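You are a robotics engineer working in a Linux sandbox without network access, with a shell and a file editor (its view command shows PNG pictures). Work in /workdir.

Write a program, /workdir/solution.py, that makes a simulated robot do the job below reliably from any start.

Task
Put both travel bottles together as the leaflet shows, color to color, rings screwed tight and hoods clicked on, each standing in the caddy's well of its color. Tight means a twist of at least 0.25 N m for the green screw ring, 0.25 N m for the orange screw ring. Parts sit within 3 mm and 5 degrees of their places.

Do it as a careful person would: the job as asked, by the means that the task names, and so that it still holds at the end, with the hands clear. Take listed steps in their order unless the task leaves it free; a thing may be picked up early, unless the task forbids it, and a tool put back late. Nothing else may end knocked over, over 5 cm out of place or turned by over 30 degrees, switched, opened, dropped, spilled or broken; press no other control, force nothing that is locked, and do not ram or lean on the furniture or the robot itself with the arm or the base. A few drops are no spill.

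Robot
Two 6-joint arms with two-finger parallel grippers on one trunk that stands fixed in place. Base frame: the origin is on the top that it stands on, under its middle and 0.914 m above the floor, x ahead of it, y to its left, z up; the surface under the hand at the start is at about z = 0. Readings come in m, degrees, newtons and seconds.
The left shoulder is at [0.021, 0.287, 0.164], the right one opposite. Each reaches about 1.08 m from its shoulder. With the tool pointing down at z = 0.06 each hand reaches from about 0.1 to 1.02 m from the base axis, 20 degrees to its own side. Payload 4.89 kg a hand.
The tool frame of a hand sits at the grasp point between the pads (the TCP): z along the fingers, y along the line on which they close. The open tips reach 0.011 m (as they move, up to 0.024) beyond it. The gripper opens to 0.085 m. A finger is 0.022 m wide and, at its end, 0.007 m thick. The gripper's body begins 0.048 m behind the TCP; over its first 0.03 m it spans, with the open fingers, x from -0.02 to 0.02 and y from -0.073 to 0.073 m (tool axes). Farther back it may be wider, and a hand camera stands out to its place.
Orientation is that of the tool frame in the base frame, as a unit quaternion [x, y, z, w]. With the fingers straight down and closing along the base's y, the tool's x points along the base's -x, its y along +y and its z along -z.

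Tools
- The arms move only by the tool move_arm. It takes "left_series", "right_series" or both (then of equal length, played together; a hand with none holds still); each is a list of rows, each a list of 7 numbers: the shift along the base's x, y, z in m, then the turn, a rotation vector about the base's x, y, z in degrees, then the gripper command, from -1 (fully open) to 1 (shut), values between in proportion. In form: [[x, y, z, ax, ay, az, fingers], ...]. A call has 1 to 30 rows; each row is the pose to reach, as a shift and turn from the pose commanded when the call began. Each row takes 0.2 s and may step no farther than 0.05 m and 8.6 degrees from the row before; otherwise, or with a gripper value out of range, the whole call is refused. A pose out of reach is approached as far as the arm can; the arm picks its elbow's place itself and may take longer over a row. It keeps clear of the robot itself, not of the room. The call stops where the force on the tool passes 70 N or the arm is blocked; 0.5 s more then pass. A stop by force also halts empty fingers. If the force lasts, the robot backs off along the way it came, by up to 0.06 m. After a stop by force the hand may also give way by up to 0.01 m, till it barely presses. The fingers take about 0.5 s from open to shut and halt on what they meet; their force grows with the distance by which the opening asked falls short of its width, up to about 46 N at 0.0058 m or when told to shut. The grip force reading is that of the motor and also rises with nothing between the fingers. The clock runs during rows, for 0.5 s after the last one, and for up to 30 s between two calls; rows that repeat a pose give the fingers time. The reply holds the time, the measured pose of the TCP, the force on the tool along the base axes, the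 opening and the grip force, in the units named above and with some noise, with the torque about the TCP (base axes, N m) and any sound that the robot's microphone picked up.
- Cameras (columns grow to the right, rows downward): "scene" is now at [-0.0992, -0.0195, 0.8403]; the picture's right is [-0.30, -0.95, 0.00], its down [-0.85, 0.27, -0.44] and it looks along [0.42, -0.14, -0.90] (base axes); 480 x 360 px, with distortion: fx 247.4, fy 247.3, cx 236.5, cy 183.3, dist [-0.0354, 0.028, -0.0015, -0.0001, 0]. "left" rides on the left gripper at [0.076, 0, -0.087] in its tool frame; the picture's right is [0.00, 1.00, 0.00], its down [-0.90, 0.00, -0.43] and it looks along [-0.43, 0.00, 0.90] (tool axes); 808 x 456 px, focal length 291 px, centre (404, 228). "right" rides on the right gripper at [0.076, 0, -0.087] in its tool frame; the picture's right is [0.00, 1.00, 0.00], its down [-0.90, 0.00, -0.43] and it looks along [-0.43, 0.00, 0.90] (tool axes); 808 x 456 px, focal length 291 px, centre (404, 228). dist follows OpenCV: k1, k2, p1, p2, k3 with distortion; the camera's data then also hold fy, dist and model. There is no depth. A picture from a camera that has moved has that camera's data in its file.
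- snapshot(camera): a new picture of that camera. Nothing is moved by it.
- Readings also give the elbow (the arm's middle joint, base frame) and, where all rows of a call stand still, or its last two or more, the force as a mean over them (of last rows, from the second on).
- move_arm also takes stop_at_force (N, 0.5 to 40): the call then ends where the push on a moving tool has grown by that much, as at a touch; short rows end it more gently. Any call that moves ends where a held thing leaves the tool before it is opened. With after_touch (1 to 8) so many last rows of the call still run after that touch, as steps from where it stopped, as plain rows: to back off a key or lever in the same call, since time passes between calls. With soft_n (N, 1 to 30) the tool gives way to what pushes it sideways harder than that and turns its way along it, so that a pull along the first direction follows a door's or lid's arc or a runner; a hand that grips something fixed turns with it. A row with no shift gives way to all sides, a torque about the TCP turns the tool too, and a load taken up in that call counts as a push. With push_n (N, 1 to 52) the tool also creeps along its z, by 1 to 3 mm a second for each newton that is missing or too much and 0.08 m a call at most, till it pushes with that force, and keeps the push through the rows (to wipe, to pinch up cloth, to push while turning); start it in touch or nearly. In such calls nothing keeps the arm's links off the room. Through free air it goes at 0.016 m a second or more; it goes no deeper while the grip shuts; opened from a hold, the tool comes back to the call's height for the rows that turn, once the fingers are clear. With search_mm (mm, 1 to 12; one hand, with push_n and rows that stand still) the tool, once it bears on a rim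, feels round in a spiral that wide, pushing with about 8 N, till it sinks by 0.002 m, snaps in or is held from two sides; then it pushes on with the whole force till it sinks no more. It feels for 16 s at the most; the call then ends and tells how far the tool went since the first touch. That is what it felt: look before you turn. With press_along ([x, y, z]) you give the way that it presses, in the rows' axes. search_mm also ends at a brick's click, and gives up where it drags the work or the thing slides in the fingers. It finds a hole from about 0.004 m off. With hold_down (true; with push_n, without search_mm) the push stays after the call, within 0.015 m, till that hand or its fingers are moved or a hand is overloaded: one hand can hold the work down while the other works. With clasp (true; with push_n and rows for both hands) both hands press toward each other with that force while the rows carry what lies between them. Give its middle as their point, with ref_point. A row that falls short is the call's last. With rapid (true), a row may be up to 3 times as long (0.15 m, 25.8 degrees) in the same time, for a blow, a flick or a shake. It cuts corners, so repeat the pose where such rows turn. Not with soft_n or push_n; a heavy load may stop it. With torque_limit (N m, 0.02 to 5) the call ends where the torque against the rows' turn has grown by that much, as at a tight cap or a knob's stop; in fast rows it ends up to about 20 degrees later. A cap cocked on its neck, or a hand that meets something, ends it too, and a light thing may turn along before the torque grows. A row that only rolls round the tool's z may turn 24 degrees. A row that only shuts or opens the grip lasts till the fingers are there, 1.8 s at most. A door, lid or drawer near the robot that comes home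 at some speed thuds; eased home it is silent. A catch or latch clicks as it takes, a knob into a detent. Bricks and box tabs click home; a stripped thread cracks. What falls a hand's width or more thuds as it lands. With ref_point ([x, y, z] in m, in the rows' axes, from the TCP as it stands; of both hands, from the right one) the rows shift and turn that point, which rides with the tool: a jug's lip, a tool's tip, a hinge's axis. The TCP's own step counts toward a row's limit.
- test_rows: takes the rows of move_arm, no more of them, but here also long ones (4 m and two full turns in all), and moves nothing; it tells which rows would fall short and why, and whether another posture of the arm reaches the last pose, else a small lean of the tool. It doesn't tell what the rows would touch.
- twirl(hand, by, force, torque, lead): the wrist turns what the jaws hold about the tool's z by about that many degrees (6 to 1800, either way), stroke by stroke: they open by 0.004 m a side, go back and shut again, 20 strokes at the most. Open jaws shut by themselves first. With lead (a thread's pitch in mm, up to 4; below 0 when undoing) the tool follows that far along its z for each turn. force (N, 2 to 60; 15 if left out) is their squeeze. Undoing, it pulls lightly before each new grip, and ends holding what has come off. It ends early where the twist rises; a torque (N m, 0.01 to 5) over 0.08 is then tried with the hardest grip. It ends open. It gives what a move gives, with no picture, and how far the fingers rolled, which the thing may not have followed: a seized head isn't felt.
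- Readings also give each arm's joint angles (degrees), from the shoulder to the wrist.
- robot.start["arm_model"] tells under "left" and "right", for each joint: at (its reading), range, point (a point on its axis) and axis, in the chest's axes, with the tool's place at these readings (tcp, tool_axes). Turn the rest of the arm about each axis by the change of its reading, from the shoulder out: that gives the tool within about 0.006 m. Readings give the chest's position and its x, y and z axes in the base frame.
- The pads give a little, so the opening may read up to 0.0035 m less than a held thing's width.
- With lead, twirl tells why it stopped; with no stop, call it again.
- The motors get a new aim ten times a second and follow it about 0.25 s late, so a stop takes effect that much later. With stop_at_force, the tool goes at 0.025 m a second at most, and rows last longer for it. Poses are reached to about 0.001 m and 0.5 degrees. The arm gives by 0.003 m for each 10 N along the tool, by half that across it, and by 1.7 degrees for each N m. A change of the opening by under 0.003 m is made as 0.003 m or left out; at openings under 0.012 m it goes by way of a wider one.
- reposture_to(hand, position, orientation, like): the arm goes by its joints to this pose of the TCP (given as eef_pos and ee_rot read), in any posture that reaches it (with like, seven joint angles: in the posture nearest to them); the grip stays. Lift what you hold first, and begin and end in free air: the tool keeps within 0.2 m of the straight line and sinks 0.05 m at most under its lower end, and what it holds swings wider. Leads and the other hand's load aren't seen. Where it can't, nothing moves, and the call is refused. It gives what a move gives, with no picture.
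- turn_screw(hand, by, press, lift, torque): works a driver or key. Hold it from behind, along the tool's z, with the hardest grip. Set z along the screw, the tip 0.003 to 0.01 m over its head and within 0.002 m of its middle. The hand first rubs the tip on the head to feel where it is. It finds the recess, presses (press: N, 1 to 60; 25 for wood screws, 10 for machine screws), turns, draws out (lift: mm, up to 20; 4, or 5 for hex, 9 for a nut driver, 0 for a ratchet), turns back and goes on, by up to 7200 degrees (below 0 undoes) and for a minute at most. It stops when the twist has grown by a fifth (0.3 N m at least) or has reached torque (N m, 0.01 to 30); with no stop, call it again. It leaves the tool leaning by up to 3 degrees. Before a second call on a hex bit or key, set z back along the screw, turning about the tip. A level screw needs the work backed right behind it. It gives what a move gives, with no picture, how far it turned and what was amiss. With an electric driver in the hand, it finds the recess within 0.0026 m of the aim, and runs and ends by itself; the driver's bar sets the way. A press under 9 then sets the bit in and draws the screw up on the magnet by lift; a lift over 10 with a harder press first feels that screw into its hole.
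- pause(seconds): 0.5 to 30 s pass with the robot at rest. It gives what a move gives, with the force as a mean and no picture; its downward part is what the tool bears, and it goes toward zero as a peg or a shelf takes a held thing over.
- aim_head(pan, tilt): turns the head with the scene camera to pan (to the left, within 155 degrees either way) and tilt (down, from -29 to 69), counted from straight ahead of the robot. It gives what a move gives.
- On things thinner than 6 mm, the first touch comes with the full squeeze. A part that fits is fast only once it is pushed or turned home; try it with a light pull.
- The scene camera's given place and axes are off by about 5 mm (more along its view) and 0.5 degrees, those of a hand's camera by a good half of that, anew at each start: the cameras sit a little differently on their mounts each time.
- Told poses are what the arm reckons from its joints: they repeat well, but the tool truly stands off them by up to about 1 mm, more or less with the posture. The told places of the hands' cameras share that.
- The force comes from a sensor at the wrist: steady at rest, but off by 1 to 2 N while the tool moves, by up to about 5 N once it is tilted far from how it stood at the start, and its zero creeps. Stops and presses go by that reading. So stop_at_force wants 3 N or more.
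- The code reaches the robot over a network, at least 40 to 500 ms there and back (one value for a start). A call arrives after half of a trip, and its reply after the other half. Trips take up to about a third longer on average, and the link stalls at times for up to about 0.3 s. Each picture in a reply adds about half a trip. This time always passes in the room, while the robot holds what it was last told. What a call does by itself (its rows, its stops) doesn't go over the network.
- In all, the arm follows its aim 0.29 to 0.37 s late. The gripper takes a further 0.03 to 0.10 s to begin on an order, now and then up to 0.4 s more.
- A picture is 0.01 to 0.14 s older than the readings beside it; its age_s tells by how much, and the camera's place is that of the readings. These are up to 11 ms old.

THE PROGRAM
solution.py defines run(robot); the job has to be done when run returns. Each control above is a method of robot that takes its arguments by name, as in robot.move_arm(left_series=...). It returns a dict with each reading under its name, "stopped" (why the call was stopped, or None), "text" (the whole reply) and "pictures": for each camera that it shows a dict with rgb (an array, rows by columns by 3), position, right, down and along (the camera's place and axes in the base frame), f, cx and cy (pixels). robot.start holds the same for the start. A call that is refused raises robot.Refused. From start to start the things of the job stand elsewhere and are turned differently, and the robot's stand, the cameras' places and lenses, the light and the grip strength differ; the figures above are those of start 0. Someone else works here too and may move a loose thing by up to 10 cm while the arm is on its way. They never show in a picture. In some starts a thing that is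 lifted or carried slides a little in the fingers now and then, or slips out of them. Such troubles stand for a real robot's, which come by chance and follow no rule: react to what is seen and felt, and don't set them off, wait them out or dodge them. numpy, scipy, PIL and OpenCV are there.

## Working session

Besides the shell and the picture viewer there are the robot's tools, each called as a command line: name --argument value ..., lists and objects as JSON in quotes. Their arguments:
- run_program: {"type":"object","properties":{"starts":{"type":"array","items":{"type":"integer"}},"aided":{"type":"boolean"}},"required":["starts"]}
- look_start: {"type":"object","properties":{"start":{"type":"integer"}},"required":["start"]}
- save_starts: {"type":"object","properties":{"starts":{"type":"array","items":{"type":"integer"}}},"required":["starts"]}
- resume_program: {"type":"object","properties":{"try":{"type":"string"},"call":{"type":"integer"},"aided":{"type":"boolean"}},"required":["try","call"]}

Start 0 reads:
clock: 0.0
left_eef_pos: [0.6022, 0.1224, 0.2669]
left_ee_rot: [0.0, 1.0, 0.0, 0.0]
left_ft_force: [0.0, 0.0, 0.0]
left_ft_torque: [0.0, 0.0, 0.0]
left_grip_width: 0.0853
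left_gripper_force: 0.0
left_joint angles: [16.2, 16.0, 0.0, 83.4, 99.3, 90.0, 16.2]
left_elbow: [0.17, 0.381, 0.5729]
right_eef_pos: [0.6088, -0.4204, 0.3168]
right_ee_rot: [0.0, 1.0, 0.0, 0.0]
right_ft_force: [0.0, 0.0, 0.0]
right_ft_torque: [0.0, 0.0, 0.0]
right_grip_width: 0.0853
right_gripper_force: 0.0
right_joint angles: [-14.2, 5.6, 0.0, 88.6, 94.1, 90.0, -14.2]
right_elbow: [0.1021, -0.423, 0.5869]
chest position: [-0.0001, -0.0001, 0.1639]
chest axes: [[1.0, 0.0, 0.0], [0.0, 1.0, 0.0], [0.0, 0.0, 1.0]]
head pan, tilt: [-17.8, 63.7]
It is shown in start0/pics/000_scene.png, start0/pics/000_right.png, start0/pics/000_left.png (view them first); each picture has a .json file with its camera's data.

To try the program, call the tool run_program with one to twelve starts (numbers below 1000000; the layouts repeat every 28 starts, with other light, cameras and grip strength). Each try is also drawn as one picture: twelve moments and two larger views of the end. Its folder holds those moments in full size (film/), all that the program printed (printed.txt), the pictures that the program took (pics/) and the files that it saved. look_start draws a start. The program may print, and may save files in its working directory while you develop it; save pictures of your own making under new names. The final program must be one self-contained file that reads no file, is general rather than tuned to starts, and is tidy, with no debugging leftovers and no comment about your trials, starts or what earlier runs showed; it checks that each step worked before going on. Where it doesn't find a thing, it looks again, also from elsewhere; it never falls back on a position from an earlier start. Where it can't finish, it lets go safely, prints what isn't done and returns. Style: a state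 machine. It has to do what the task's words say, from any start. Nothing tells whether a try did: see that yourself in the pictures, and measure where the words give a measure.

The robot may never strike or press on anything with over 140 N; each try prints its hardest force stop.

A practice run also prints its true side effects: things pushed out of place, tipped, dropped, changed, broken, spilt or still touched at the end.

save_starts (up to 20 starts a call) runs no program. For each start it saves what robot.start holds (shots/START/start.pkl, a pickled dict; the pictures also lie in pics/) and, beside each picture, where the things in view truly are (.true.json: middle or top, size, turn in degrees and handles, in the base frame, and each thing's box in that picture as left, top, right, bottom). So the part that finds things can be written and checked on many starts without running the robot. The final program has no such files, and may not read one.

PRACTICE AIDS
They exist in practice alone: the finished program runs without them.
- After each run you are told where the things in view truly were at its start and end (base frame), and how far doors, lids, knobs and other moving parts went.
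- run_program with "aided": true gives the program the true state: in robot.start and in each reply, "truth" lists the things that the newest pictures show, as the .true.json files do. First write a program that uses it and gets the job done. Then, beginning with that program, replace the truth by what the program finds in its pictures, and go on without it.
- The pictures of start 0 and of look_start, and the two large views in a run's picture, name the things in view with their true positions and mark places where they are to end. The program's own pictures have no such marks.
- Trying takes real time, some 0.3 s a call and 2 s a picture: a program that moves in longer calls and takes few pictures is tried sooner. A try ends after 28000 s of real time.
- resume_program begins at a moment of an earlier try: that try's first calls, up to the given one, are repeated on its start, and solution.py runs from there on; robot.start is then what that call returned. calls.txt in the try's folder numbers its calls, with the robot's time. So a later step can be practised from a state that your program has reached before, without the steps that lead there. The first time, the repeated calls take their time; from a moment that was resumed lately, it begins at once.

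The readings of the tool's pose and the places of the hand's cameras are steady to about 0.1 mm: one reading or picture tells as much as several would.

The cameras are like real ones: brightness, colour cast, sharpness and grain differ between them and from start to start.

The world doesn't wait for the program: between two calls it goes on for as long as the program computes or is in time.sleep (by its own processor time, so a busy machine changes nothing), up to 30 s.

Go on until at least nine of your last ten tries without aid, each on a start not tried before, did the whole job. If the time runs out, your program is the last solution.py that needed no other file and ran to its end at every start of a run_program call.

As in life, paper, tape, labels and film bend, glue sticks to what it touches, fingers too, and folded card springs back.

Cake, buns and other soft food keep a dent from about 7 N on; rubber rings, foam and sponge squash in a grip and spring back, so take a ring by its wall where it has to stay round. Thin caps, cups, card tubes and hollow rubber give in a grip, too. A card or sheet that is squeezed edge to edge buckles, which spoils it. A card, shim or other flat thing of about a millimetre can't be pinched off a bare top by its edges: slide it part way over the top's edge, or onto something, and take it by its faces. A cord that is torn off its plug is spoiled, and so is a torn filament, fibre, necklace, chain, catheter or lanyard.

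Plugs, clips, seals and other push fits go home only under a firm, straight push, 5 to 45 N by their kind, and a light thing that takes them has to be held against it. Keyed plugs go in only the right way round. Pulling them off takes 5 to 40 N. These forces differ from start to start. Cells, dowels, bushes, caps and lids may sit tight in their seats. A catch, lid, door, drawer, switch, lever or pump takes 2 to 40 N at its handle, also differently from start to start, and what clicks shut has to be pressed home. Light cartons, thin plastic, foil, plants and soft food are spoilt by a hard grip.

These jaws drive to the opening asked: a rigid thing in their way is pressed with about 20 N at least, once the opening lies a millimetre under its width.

```bash
cd /workdir; ls -laR . | head -50; cat start0/pics/*.json; nproc; free -g; python3 -c "import cv2, scipy, numpy, sys; print(cv2.__version__, scipy.__version__, numpy.__version__, sys.version)"
```

```text
.:
total 16
drwxr-xr-x  4 agent agent 4096 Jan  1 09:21 .
drwxr-xr-x 22 root  root  4096 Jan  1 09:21 ..
drwxr-xr-x  2 agent agent 4096 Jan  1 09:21 pics
drwxr-xr-x  3 agent agent 4096 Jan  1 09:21 start0

./pics:
total 8
drwxr-xr-x 2 agent agent 4096 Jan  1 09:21 .
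drwxr-xr-x 4 agent agent 4096 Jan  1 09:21 ..

./start0:
total 12
drwxr-xr-x 3 agent agent 4096 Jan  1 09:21 .
drwxr-xr-x 4 agent agent 4096 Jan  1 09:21 ..
drwxr-xr-x 2 agent agent 4096 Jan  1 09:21 pics

./start0/pics:
total 1460
drwxr-xr-x 2 agent agent   4096 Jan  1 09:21 .
drwxr-xr-x 3 agent agent   4096 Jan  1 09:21 ..
-rw-r--r-- 1 agent agent    195 Jan  1  1970 000_left.json
-rw-r--r-- 1 agent agent 595891 Jan  1  1970 000_left.png
-rw-r--r-- 1 agent agent    193 Jan  1  1970 000_right.json
-rw-r--r-- 1 agent agent 548133 Jan  1  1970 000_right.png
-rw-r--r-- 1 agent agent    279 Jan  1  1970 000_scene.json
-rw-r--r-- 1 agent agent 324341 Jan  1  1970 000_scene.png
{"position": [0.5263, 0.1221, 0.3538], "right": [-0.0006, 1.0, 0.0003], "down": [0.9036, 0.0004, 0.4284], "along": [0.4284, 0.0005, -0.9036], "f": 291.2, "cx": 404.0, "cy": 228.0, "age_s": 0.037}{"position": [0.5328, -0.4198, 0.403], "right": [-0.0004, 1.0, 0.0005], "down": [0.903, 0.0001, 0.4296], "along": [0.4296, 0.0007, -0.903], "f": 291.2, "cx": 404.0, "cy": 228.0, "age_s": 0.031}{"position": [-0.0992, -0.0195, 0.8403], "right": [-0.305, -0.9523, 0.0], "down": [-0.8536, 0.2734, -0.4435], "along": [0.4224, -0.1353, -0.8963], "f": 247.4, "cx": 236.5, "cy": 183.3, "fy": 247.3, "dist": [-0.0354, 0.028, -0.0015, -0.0001, 0], "model": "radial", "age_s": 0.044}2
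               total        used        free      shared  buff/cache   available
Mem:               3           0           3           0           0           3
Swap:              0           0           0
4.12.0 1.16.1 2.3.5 3.13.15 (main, Aug  5 2026, 12:25:43) [GCC 15.3.0]
```

View /workdir/start0/pics/000_scene.png

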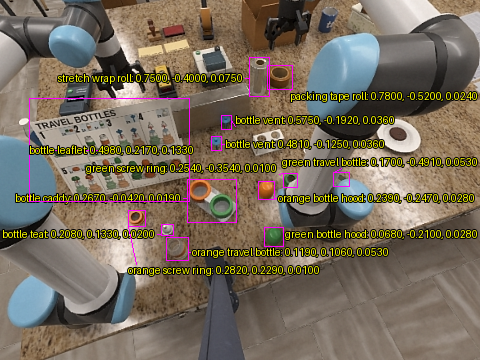

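View /workdir/start0/pics/000_right.png

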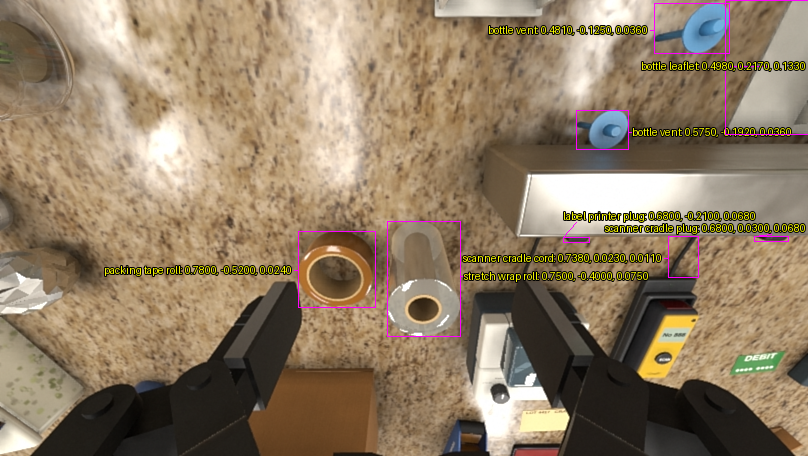

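View /workdir/start0/pics/000_left.png

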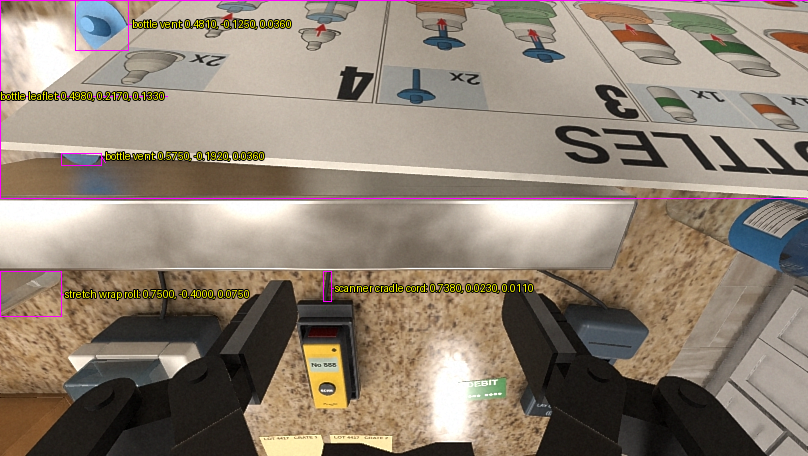

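save_starts --starts '[0,1,2,3,4,5,6,7,8,9,10,11,12,13]'

```text
shots/0: start.pkl, pics/000_scene.true.json, pics/000_right.true.json, pics/000_left.true.json
shots/1: start.pkl, pics/000_scene.true.json, pics/000_right.true.json, pics/000_left.true.json
shots/2: start.pkl, pics/000_scene.true.json, pics/000_right.true.json, pics/000_left.true.json
shots/3: start.pkl, pics/000_scene.true.json, pics/000_right.true.json, pics/000_left.true.json
shots/4: start.pkl, pics/000_scene.true.json, pics/000_right.true.json, pics/000_left.true.json
shots/5: start.pkl, pics/000_scene.true.json, pics/000_right.true.json, pics/000_left.true.json
shots/6: start.pkl, pics/000_scene.true.json, pics/000_right.true.json, pics/000_left.true.json
shots/7: start.pkl, pics/000_scene.true.json, pics/000_right.true.json, pics/000_left.true.json
shots/8: start.pkl, pics/000_scene.true.json, pics/000_right.true.json, pics/000_left.true.json
shots/9: start.pkl, pics/000_scene.true.json, pics/000_right.true.json, pics/000_left.true.json
shots/10: start.pkl, pics/000_scene.true.json, pics/000_right.true.json, pics/000_left.true.json
shots/11: start.pkl, pics/000_scene.true.json, pics/000_right.true.json, pics/000_left.true.json
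shots/12: start.pkl, pics/000_scene.true.json, pics/000_right.true.json, pics/000_left.true.json
shots/13: start.pkl, pics/000_scene.true.json, pics/000_right.true.json, pics/000_left.true.json
```

look_start --start 1

```text
clock: 0.0
left_eef_pos: [0.4623, 0.3846, 0.3529]
left_ee_rot: [-0.001, 1.0, -0.001, 0.001]
left_ft_force: [0.0, 0.0, 0.0]
left_ft_torque: [0.0, 0.0, 0.0]
left_grip_width: 0.0852
left_gripper_force: 0.1
left_joint angles: [-14.4, -15.2, 0.0, 102.2, 87.1, 89.9, -14.4]
left_elbow: [-0.046, 0.386, 0.5739]
right_eef_pos: [0.5596, -0.0424, 0.331]
right_ee_rot: [0.0, 1.0, 0.0, 0.0]
right_ft_force: [0.0, 0.0, 0.0]
right_ft_torque: [0.0, 0.0, 0.0]
right_grip_width: 0.0852
right_gripper_force: 0.1
right_joint angles: [24.7, 16.3, 0.0, 73.5, 89.9, 90.0, 24.7]
right_elbow: [0.1659, -0.3639, 0.572]
chest position: [0.0001, -0.0001, 0.1639]
chest axes: [[1.0, 0.0, 0.0], [0.0, 1.0, 0.0], [0.0, 0.0, 1.0]]
head pan, tilt: [18.4, 66.6]
pictures: runs/002_start1/pics/000_scene.png, runs/002_start1/pics/000_right.png, runs/002_start1/pics/000_left.png
```

```bash
cd /workdir; ls -R shots/0; python3 -c "
import json,pickle
d=json.load(open('shots/0/pics/000_scene.true.json'))
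for t in (d if isinstance(d,list) else d.items()): print(t)
s=pickle.load(open('shots/0/start.pkl','rb'))
for k,v in s.items():
    if k=='pictures':
        for c,p in v.items(): print(c,{a:(b if a!='rgb' else b.shape) for a,b in p.items()})
    else: print(k,v)
"
```

```text
shots/0:
pics
start.pkl

shots/0/pics:
000_left.json
000_left.png
000_left.true.json
000_right.json
000_right.png
000_right.true.json
000_scene.json
000_scene.png
000_scene.true.json
('time_s', 0.0)
('things', [{'name': 'bottle caddy', 'centre': [0.267, -0.042, 0.019], 'size': [0.19, 0.09, 0.038], 'yaw': 36.0, 'tilt': 0, 'foot_top_z': [0.0, 0.038], 'box': [187, 179, 236, 222]}, {'name': 'green travel bottle', 'centre': [0.17, -0.491, 0.053], 'size': [0.055, 0.055, 0.105], 'yaw': -55.0, 'tilt': 0, 'foot_top_z': [0.0, 0.105], 'box': [333, 172, 349, 186]}, {'name': 'bottle vent', 'centre': [0.481, -0.125, 0.036], 'size': [0.041, 0.041, 0.073], 'yaw': 10.0, 'tilt': 0, 'foot_top_z': [0.0, 0.073], 'box': [211, 136, 221, 150]}, {'name': 'orange travel bottle', 'centre': [0.119, 0.106, 0.053], 'size': [0.055, 0.055, 0.105], 'yaw': 126.0, 'tilt': 0, 'foot_top_z': [0.0, 0.105], 'box': [166, 237, 188, 260]}, {'name': 'bottle vent', 'centre': [0.575, -0.192, 0.036], 'size': [0.041, 0.041, 0.073], 'yaw': -57.0, 'tilt': 0, 'foot_top_z': [0.0, 0.073], 'box': [221, 115, 231, 129]}, {'name': 'bottle teat', 'centre': [0.208, 0.133, 0.02], 'size': [0.041, 0.041, 0.04], 'yaw': 169.0, 'tilt': 0, 'foot_top_z': [0.0, 0.04], 'box': [161, 224, 173, 235]}, {'name': 'green screw ring', 'centre': [0.254, -0.354, 0.01], 'size': [0.057, 0.057, 0.019], 'yaw': 29.0, 'tilt': 0, 'foot_top_z': [0.0, 0.019], 'box': [283, 173, 297, 187]}, {'name': 'green bottle hood', 'centre': [0.068, -0.21, 0.028], 'size': [0.059, 0.059, 0.056], 'yaw':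 77.0, 'tilt': 0, 'foot_top_z': [0.0, 0.056], 'box': [264, 227, 283, 246]}, {'name': 'orange screw ring', 'centre': [0.282, 0.229, 0.01], 'size': [0.057, 0.057, 0.019], 'yaw': 67.0, 'tilt': 0, 'foot_top_z': [0.0, 0.019], 'box': [128, 210, 145, 226]}, {'name': 'orange bottle hood', 'centre': [0.239, -0.247, 0.028], 'size': [0.059, 0.059, 0.056], 'yaw': 81.0, 'tilt': 0, 'foot_top_z': [0.0, 0.056], 'box': [258, 181, 274, 199]}, {'name': 'scanner cradle plug', 'centre': [0.68, 0.03, 0.068], 'size': [0.026, 0.045, 0.045], 'yaw': 90.0, 'tilt': 90, 'foot_top_z': [0.045, 0.09]}, {'name': 'bottle leaflet', 'centre': [0.498, 0.217, 0.133], 'size': [0.42, 0.193, 0.265], 'yaw': -93.0, 'tilt': 0, 'foot_top_z': [0.0, 0.265], 'box': [29, 98, 189, 201]}, {'name': 'stretch wrap roll', 'centre': [0.75, -0.4, 0.075], 'size': [0.08, 0.08, 0.15], 'yaw': 90.0, 'tilt': 0, 'foot_top_z': [0.0, 0.15], 'box': [249, 57, 269, 96]}, {'name': 'scanner cradle cord', 'centre': [0.738, 0.023, 0.011], 'corners': [[0.691, 0.03, 0.038], [0.807, 0.01, 0.009], [0.807, 0.01, 0.009], [0.691, 0.03, 0.031]], 'top_z': 0.045}, {'name': 'label printer plug', 'centre': [0.68, -0.21, 0.068], 'size': [0.026, 0.045, 0.045], 'yaw': 90.0, 'tilt': 90, 'foot_top_z': [0.045, 0.09]}, {'name': 'packing tape roll', 'centre': [0.78, -0.52, 0.024], 'size': [0.108, 0.108, 0.048], 'yaw': 90.0, 'tilt': 0, 'foot_top_z': [0.0, 0.048], 'box': [267, 65, 292, 89]}])
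stopped None
text clock: 0.0
left_eef_pos: [0.6022, 0.1224, 0.2669]
left_ee_rot: [0.0, 1.0, 0.0, 0.0]
left_ft_force: [0.0, 0.0, 0.0]
left_ft_torque: [0.0, 0.0, 0.0]
left_grip_width: 0.0853
left_gripper_force: 0.0
left_joint angles: [16.2, 16.0, 0.0, 83.4, 99.3, 90.0, 16.2]
left_elbow: [0.17, 0.381, 0.5729]
right_eef_pos: [0.6088, -0.4204, 0.3168]
right_ee_rot: [0.0, 1.0, 0.0, 0.0]
right_ft_force: [0.0, 0.0, 0.0]
right_ft_torque: [0.0, 0.0, 0.0]
right_grip_width: 0.0853
right_gripper_force: 0.0
right_joint angles: [-14.2, 5.6, 0.0, 88.6, 94.1, 90.0, -14.2]
right_elbow: [0.1021, -0.423, 0.5869]
chest position: [-0.0001, -0.0001, 0.1639]
chest axes: [[1.0, 0.0, 0.0], [0.0, 1.0, 0.0], [0.0, 0.0, 1.0]]
head pan, tilt: [-17.8, 63.7]
clock 0.0
left_eef_pos [0.6022, 0.1224, 0.2669]
left_ee_rot [0.0, 1.0, 0.0, 0.0]
left_ft_force [0.0, 0.0, 0.0]
left_ft_torque [0.0, 0.0, 0.0]
left_grip_width 0.0853
left_gripper_force 0.0
left_joint angles [16.2, 16.0, 0.0, 83.4, 99.3, 90.0, 16.2]
left_elbow [0.17, 0.381, 0.5729]
right_eef_pos [0.6088, -0.4204, 0.3168]
right_ee_rot [0.0, 1.0, 0.0, 0.0]
right_ft_force [0.0, 0.0, 0.0]
right_ft_torque [0.0, 0.0, 0.0]
right_grip_width 0.0853
right_gripper_force 0.0
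right_joint angles [-14.2, 5.6, 0.0, 88.6, 94.1, 90.0, -14.2]
right_elbow [0.1021, -0.423, 0.5869]
chest position [-0.0001, -0.0001, 0.1639]
chest axes [[1.0, 0.0, 0.0], [0.0, 1.0, 0.0], [0.0, 0.0, 1.0]]
head pan, tilt [-17.8, 63.7]
scene {'position': array([-0.0992, -0.0195,  0.8403]), 'right': array([-0.305 , -0.9523,  0.    ]), 'down': array([-0.8536,  0.2734, -0.4435]), 'along': array([ 0.4224, -0.1353, -0.8963]), 'f': 247.4, 'cx': 236.5, 'cy': 183.3, 'fy': 247.3, 'dist': array([-0.0354,  0.028 , -0.0015, -0.0001,  0.    ]), 'model': 'radial', 'age_s': 0.044, 'rgb': (360, 480, 3)}
right {'position': array([ 0.5328, -0.4198,  0.403 ]), 'right': array([-4.e-04,  1.e+00,  5.e-04]), 'down': array([9.030e-01, 1.000e-04, 4.296e-01]), 'along': array([ 4.296e-01,  7.000e-04, -9.030e-01]), 'f': 291.2, 'cx': 404.0, 'cy': 228.0, 'age_s': 0.031, 'rgb': (456, 808, 3)}
left {'position': array([0.5263, 0.1221, 0.3538]), 'right': array([-6.e-04,  1.e+00,  3.e-04]), 'down': array([9.036e-01, 4.000e-04, 4.284e-01]), 'along': array([ 4.284e-01,  5.000e-04, -9.036e-01]), 'f': 291.2, 'cx': 404.0, 'cy': 228.0, 'age_s': 0.037, 'rgb': (456, 808, 3)}
arm_model {'left': {'at': [16.23, 15.99, 0.0, 83.35, 99.3, 89.99, 16.23], 'range': [[-170.0, 170.0], [-95.0, 112.0], [0.0, 0.0], [2.0, 164.0], [-66.0, 273.0], [-170.0, 170.0], [-175.0, 175.0]], 'point': [[0.06, 0.42, 0.0], [0.0214, 0.2875, 0.0], [0.0214, 0.2875, 0.0], [0.1705, 0.3805, 0.4086], [0.5418, 0.2724, 0.345], [0.5063, 0.1505, 0.345], [0.6023, 0.1225, 0.2449]], 'axis': [[0.0, 0.0, -1.0], [0.2796, 0.9601, 0.0], [0.0, 0.0, 0.0], [0.2796, 0.9601, 0.0], [-0.2796, -0.9601, 0.0], [0.9601, -0.2796, -0.0008], [0.0008, 0.0, 1.0]], 'slides': [False, False, False, False, False, False, False], 'tcp': [0.6021, 0.1225, 0.1028], 'tool_axes': [[-1.0, 0.0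, 0.0008], [0.0, 1.0, 0.0], [-0.0008, 0.0, -1.0]]}, 'right': {'at': [-14.17, 5.56, 0.0, 88.57, 94.14, 89.99, -14.18], 'range': [[-170.0, 170.0], [-95.0, 112.0], [0.0, 0.0], [2.0, 164.0], [-66.0, 273.0], [-170.0, 170.0], [-175.0, 175.0]], 'point': [[0.06, -0.42, 0.0], [0.0938, -0.2862, 0.0], [0.0938, -0.2862, 0.0], [0.1016, -0.4233, 0.423], [0.4807, -0.519, 0.3948], [0.5118, -0.3959, 0.3948], [0.6088, -0.4204, 0.2948]], 'axis': [[0.0, 0.0, 1.0], [0.2449, 0.9696, 0.0], [0.0, 0.0, 0.0], [0.2449, 0.9696, 0.0], [-0.2449, -0.9696, 0.0], [-0.9696, 0.2449, -0.0002], [0.0003, 0.0001, -1.0]], 'slides': [False, False, False, False, False, False, False], 'tcp': [0.6088, -0.4204, 0.1528], 'tool_axes': [[-1.0, -0.0002, -0.0003], [-0.0002, 1.0, 0.0001], [0.0003, 0.0001, -1.0]]}}
```

View /workdir/runs/002_start1/pics/000_scene.png

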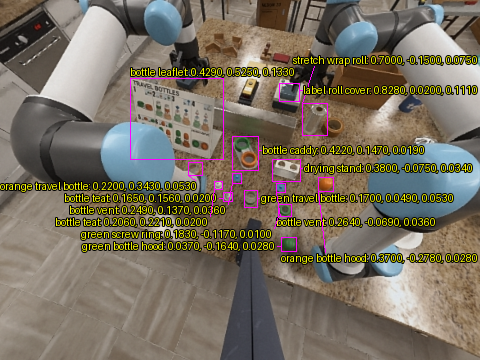

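save_starts --starts '[14,15,16,17,18,19,20,21,22,23,24,25,26,27]'

```text
shots/14: start.pkl, pics/000_scene.true.json, pics/000_right.true.json, pics/000_left.true.json
shots/15: start.pkl, pics/000_scene.true.json, pics/000_right.true.json, pics/000_left.true.json
shots/16: start.pkl, pics/000_scene.true.json, pics/000_right.true.json, pics/000_left.true.json
shots/17: start.pkl, pics/000_scene.true.json, pics/000_right.true.json, pics/000_left.true.json
shots/18: start.pkl, pics/000_scene.true.json, pics/000_right.true.json, pics/000_left.true.json
shots/19: start.pkl, pics/000_scene.true.json, pics/000_right.true.json, pics/000_left.true.json
shots/20: start.pkl, pics/000_scene.true.json, pics/000_right.true.json, pics/000_left.true.json
shots/21: start.pkl, pics/000_scene.true.json, pics/000_right.true.json, pics/000_left.true.json
shots/22: start.pkl, pics/000_scene.true.json, pics/000_right.true.json, pics/000_left.true.json
shots/23: start.pkl, pics/000_scene.true.json, pics/000_right.true.json, pics/000_left.true.json
shots/24: start.pkl, pics/000_scene.true.json, pics/000_right.true.json, pics/000_left.true.json
shots/25: start.pkl, pics/000_scene.true.json, pics/000_right.true.json, pics/000_left.true.json
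shots/26: start.pkl, pics/000_scene.true.json, pics/000_right.true.json, pics/000_left.true.json
shots/27: start.pkl, pics/000_scene.true.json, pics/000_right.true.json, pics/000_left.true.json
```

```bash
cd /workdir; mkdir -p tmp; python3 -c "
import cv2,numpy as np
im=cv2.imread('shots/0/pics/000_scene.png')
cv2.imwrite('tmp/a.png',cv2.resize(im[60:300,0:400],None,fx=4,fy=4,interpolation=cv2.INTER_CUBIC))
"
```

```text
(no output)
```

View /workdir/tmp/a.png

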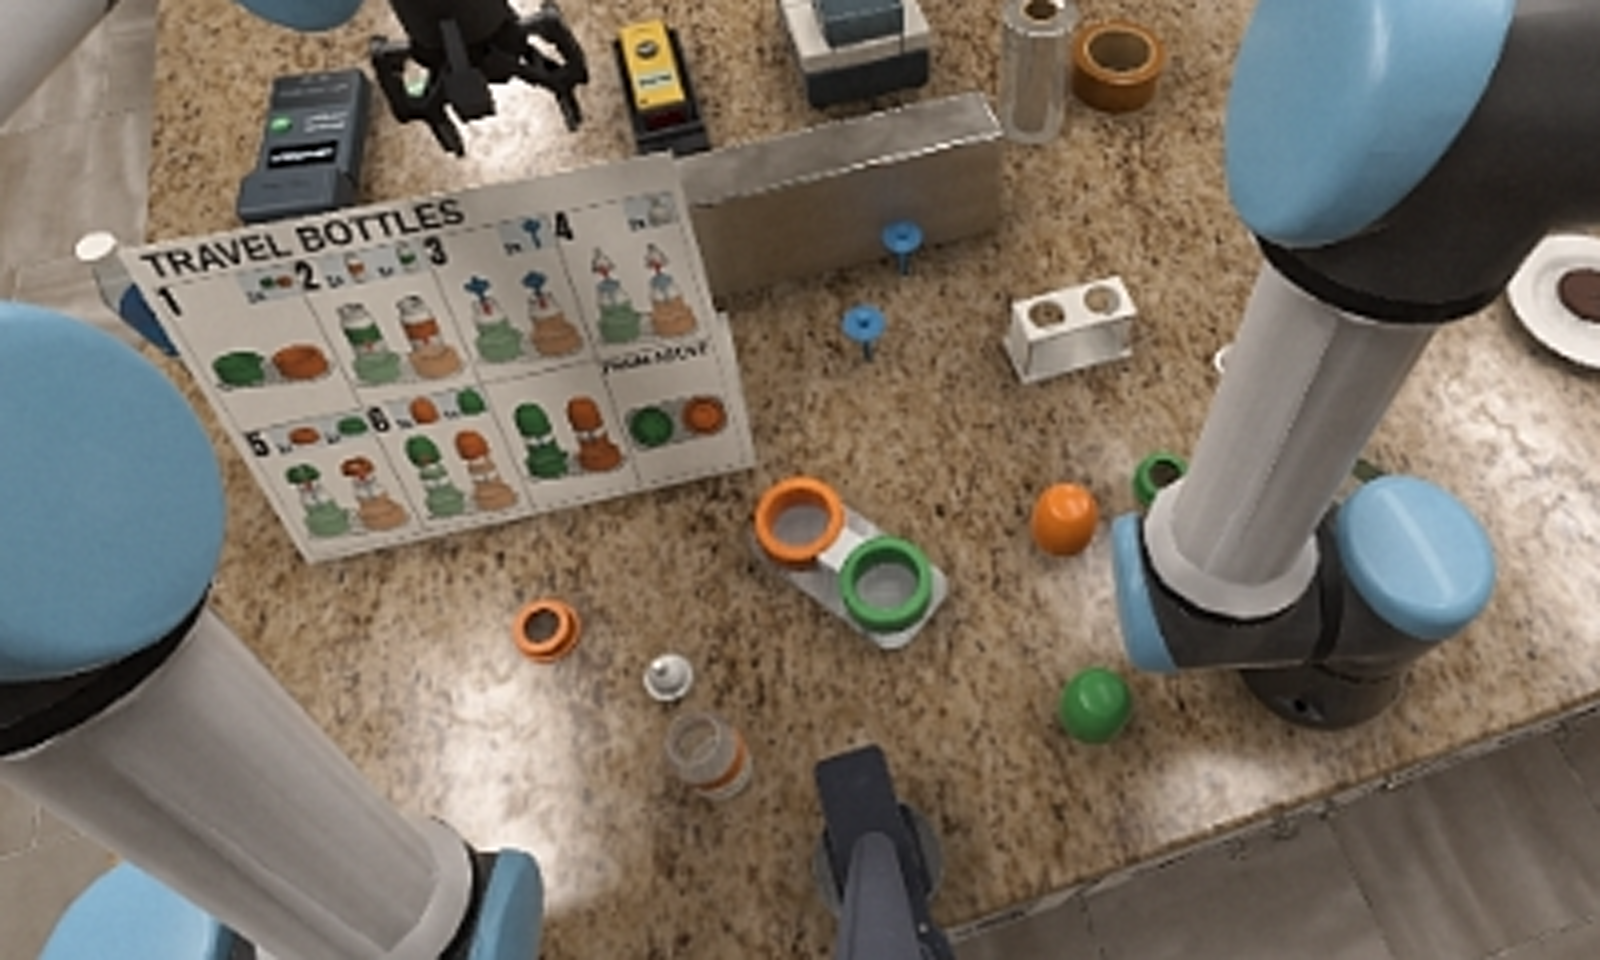

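```bash
cd /workdir; python3 -c "
import cv2,numpy as np
for k in range(0,28,6):
    ims=[cv2.imread(f'shots/{i}/pics/000_scene.png') if i<28 else np.zeros((360,480,3),np.uint8) for i in range(k,k+6)]
    for i,im in enumerate(ims): cv2.putText(im,str(k+i),(5,20),0,0.7,(0,255,255),2)
    m=np.vstack([np.hstack(ims[:3]),np.hstack(ims[3:])])
    cv2.imwrite(f'tmp/m{k}.png',cv2.resize(m,None,fx=1.35,fy=1.35,interpolation=cv2.INTER_CUBIC))
import json
for i in range(28):
    seen={}
    for c in ['scene','left','right']:
        d=json.load(open(f'shots/{i}/pics/000_{c}.true.json'))
        for t in d['things']:
            seen[(t['name'],tuple(t['centre']))]=t
    print(i,'; '.join(f\"{n.replace('bottle ','').replace('travel ','').replace('screw ','')} {c[0]:.2f},{c[1]:.2f}\"+(f' z{c[2]}' if 'teat' in n and c[2]!=0.02 or 'vent' in n and c[2]!=0.036 else '')+(f' T{t[\"tilt\"]}' if t.get('tilt') else '')+(f' y{t[\"yaw\"]:.0f}' if 'caddy' in n or 'leaflet' in n else '') for (n,c),t in sorted(seen.items()) if any(w in n for w in ['bottle','ring','drying'])))
"
```

```text
0 caddy 0.27,-0.04 y36; leaflet 0.50,0.22 y-93; teat 0.21,0.13; vent 0.48,-0.12; vent 0.57,-0.19; green hood 0.07,-0.21; green ring 0.25,-0.35; green bottle 0.17,-0.49; orange hood 0.24,-0.25; orange ring 0.28,0.23; orange bottle 0.12,0.11
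1 caddy 0.42,0.15 y-142; leaflet 0.43,0.53 y-90; teat 0.17,0.16; teat 0.21,0.22; vent 0.25,0.14; vent 0.26,-0.07; drying stand 0.38,-0.07; green hood 0.04,-0.16; green ring 0.18,-0.12; green bottle 0.17,0.05; orange hood 0.37,-0.28; orange bottle 0.22,0.34
2 caddy 0.50,-0.03 y-166; teat 0.23,0.18; teat 0.28,-0.00; vent 0.14,-0.24; vent 0.32,-0.21; green hood 0.29,-0.12; green ring 0.23,-0.24; green bottle 0.51,-0.40; orange hood 0.35,-0.46; orange ring 0.25,0.27; orange bottle 0.25,0.09
3 caddy 0.43,-0.03 y-93; leaflet 0.48,0.32 y-90; teat 0.30,0.26; teat 0.39,-0.36; vent 0.07,-0.07; vent 0.31,-0.31; drying stand 0.43,-0.23; green hood 0.21,-0.40; green ring 0.31,-0.21; green bottle 0.23,-0.08; orange hood 0.57,-0.32; orange ring 0.33,0.14; orange bottle 0.23,0.11
4 caddy 0.31,-0.07 y-16; teat 0.27,0.06; teat 0.53,-0.02; vent 0.35,0.05; vent 0.49,-0.28; drying stand 0.38,-0.23; green ring 0.14,-0.19; green bottle 0.14,-0.05; orange hood 0.29,-0.27; orange ring 0.23,0.39; orange bottle 0.00,0.11
5 caddy 0.25,-0.12 y-147; leaflet 0.43,0.23 y-74; teat 0.14,0.28; teat 0.43,-0.50; vent 0.34,-0.25; vent 0.52,-0.16; drying stand 0.43,-0.33; green hood 0.24,-0.40; green ring 0.19,-0.55; green bottle 0.21,-0.28; orange hood 0.34,-0.40; orange ring 0.17,0.16; orange bottle 0.18,0.02
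6 caddy 0.23,-0.02 y140; leaflet 0.49,0.32 y-88; teat 0.27,0.31; teat 0.33,-0.37; vent 0.46,0.02; vent 0.58,-0.23; drying stand 0.43,-0.23; green ring 0.21,-0.38; green bottle 0.39,-0.08; orange hood 0.23,-0.24; orange ring 0.18,0.30; orange bottle 0.21,0.41; sealed water bottle 0.65,0.59
7 caddy 0.23,-0.05 y80; leaflet 0.41,0.28 y-90; teat 0.06,0.27; teat 0.53,-0.28; vent 0.40,-0.02; vent 0.45,-0.47; green hood 0.18,-0.23; green ring 0.02,-0.29; green bottle 0.37,-0.10; orange hood 0.28,-0.25; orange ring 0.25,0.10; orange bottle 0.11,0.07
8 caddy 0.33,-0.11 y89; leaflet 0.40,0.22 y-84; teat 0.18,0.28; teat 0.33,-0.55; vent 0.35,-0.45; vent 0.42,-0.16; green hood 0.52,-0.28; green ring 0.19,-0.15; green bottle 0.24,-0.51; orange hood 0.25,-0.31; orange ring 0.20,0.02; orange bottle 0.10,0.09
9 caddy 0.20,-0.04 y-143; teat 0.12,0.16; teat 0.56,-0.18; vent 0.21,-0.19; vent 0.51,-0.28; green hood 0.17,-0.28; green ring 0.31,-0.27; green bottle 0.41,-0.00; orange hood 0.40,-0.41; orange ring 0.29,0.15; orange bottle 0.27,0.33
10 caddy 0.29,0.01 y-92; leaflet 0.44,0.37 y-89; teat 0.29,0.31; teat 0.31,-0.33; vent 0.20,-0.17; vent 0.43,-0.00; green hood 0.30,-0.43; green ring 0.13,0.04; green bottle 0.40,0.10; orange hood 0.22,-0.29; orange ring 0.16,0.28; orange bottle 0.27,0.17
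11 caddy 0.39,-0.07 y176; teat 0.29,-0.39; teat 0.30,0.07; vent 0.34,-0.20; vent 0.56,-0.23; drying stand 0.43,-0.23; green hood 0.02,-0.23; green ring 0.25,-0.15; green bottle 0.20,0.01; orange hood 0.24,-0.29; orange ring 0.28,0.40; orange bottle 0.17,0.16
12 caddy 0.32,0.00 y-89; leaflet 0.50,0.32 y-91; teat 0.14,-0.32; teat 0.31,0.28; vent 0.39,-0.38; vent 0.43,0.01; green hood 0.04,-0.18; green ring 0.24,-0.21; green bottle 0.42,-0.06; orange hood 0.20,-0.11; orange ring 0.21,0.20; orange bottle 0.17,0.11; sealed water bottle 0.65,0.59
13 caddy 0.42,0.07 y93; leaflet 0.49,0.43 y-88; teat 0.25,0.38; teat 0.35,-0.29; vent 0.30,0.00; vent 0.54,-0.04; drying stand 0.43,-0.12; green hood 0.50,-0.26; green bottle 0.29,0.11; orange hood 0.21,0.01; orange ring 0.29,0.49; orange bottle 0.27,0.24
14 caddy 0.39,-0.01 y19; leaflet 0.49,0.31 y-92; teat 0.20,0.38; teat 0.34,-0.30; vent 0.37,-0.15; vent 0.51,-0.28; drying stand 0.43,-0.23; green hood 0.20,-0.32; green ring 0.30,-0.17; green bottle 0.11,-0.17; orange hood 0.35,-0.40; orange ring 0.21,0.27; orange bottle 0.17,0.06
15 caddy 0.34,-0.04 y-93; teat 0.27,0.17; teat 0.40,-0.34; vent 0.48,-0.09; drying stand 0.43,-0.23; green hood 0.02,-0.27; green ring 0.43,-0.43; green bottle 0.44,0.04; orange hood 0.13,-0.04; orange ring 0.15,0.23; orange bottle 0.29,0.10
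16 caddy 0.33,0.09 y-84; teat 0.23,0.13; teat 0.31,0.26; vent 0.48,-0.28; vent 0.49,0.16; drying stand 0.43,-0.12; green hood 0.31,-0.29; green ring 0.14,-0.21; orange hood 0.15,-0.12; orange ring 0.31,0.45; orange bottle 0.21,0.34
17 caddy 0.33,0.09 y-86; leaflet 0.50,0.44 y-90; teat 0.33,0.23; teat 0.50,0.05; vent 0.25,-0.09; vent 0.32,-0.12; drying stand 0.43,-0.12; green hood 0.12,0.07; green ring 0.41,-0.29; green bottle 0.32,-0.29; orange hood 0.15,-0.08; orange ring 0.17,0.20; sealed water bottle 0.65,0.69
18 caddy 0.34,0.01 y-56; leaflet 0.47,0.36 y-93; teat 0.24,-0.26; teat 0.26,0.17; vent 0.49,0.04; vent 0.54,-0.21; green hood 0.13,-0.29; green ring 0.15,-0.01; green bottle 0.32,-0.24; orange hood 0.10,-0.18; orange ring 0.20,0.36; orange bottle 0.28,0.25
19 caddy 0.38,0.07 y46; leaflet 0.47,0.47 y-85; teat 0.04,0.24; teat 0.12,-0.03; vent 0.12,-0.28; vent 0.45,-0.21 z0.016 T79; drying stand 0.41,-0.13; green hood 0.18,0.08; green ring 0.23,-0.20; green bottle 0.26,-0.10; orange hood 0.40,-0.29; orange ring 0.17,0.26; orange bottle 0.28,0.23
20 caddy 0.24,0.02 y-11; leaflet 0.50,0.33 y-92; teat 0.28,0.36; teat 0.41,-0.01; vent 0.37,-0.33; vent 0.55,-0.16; drying stand 0.43,-0.23; green hood 0.21,-0.14; green ring 0.27,-0.34; green bottle 0.50,0.02; orange hood 0.31,-0.15; orange ring 0.27,0.14; orange bottle 0.09,0.09
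21 caddy 0.23,0.17 y168; leaflet 0.45,0.51 y-91; teat 0.03,0.28; teat 0.42,0.10; vent 0.31,0.07; vent 0.50,-0.02; drying stand 0.38,-0.07; green hood 0.10,-0.11; green ring 0.21,0.05; green bottle 0.36,-0.19; orange hood 0.24,-0.17; orange bottle 0.27,0.55
22 caddy 0.30,0.10 y-104; leaflet 0.49,0.39 y-93; teat 0.29,0.29; teat 0.53,0.08; vent 0.15,-0.05; vent 0.22,-0.27; green hood 0.29,-0.36; green ring 0.34,-0.18; green bottle 0.27,-0.07; orange hood 0.11,-0.17; orange ring 0.28,0.43; orange bottle 0.19,0.38
23 caddy 0.27,0.01 y90; leaflet 0.49,0.37 y-88; teat 0.27,0.16; vent 0.34,-0.13; vent 0.50,-0.05; drying stand 0.43,-0.17; green hood 0.12,-0.24; green ring 0.55,-0.21; green bottle 0.40,0.07; orange hood 0.25,-0.23; orange bottle 0.12,0.13
24 caddy 0.41,0.00 y178; leaflet 0.46,0.36 y-80; teat 0.17,0.21; teat 0.45,-0.10; vent 0.24,-0.07; vent 0.35,-0.15; green hood 0.25,-0.26; green ring 0.45,-0.37; green bottle 0.54,-0.15; orange hood 0.34,-0.27; orange ring 0.14,0.12; orange bottle 0.27,0.10
25 caddy 0.17,0.08 y-169; teat 0.01,0.09; vent 0.16,-0.27; vent 0.46,-0.11; green hood 0.14,-0.13; green ring 0.29,-0.03; green bottle 0.40,0.10; orange hood 0.07,-0.24; orange ring 0.20,0.55; orange bottle 0.26,0.24
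26 caddy 0.31,-0.14 y101; teat 0.20,0.23; teat 0.27,0.02; vent 0.41,0.07; vent 0.45,-0.28; drying stand 0.43,-0.12; green ring 0.07,-0.10; green bottle 0.26,0.10; orange hood 0.33,-0.33; orange ring 0.33,0.35; orange bottle 0.06,0.19
27 caddy 0.32,-0.04 y143; leaflet 0.50,0.28 y-89; teat 0.23,-0.42; teat 0.31,0.28; vent 0.49,-0.02; drying stand 0.43,-0.23; green hood 0.49,-0.38; green ring 0.57,-0.20; orange hood 0.31,-0.29; orange ring 0.15,0.24; orange bottle 0.27,0.20
```

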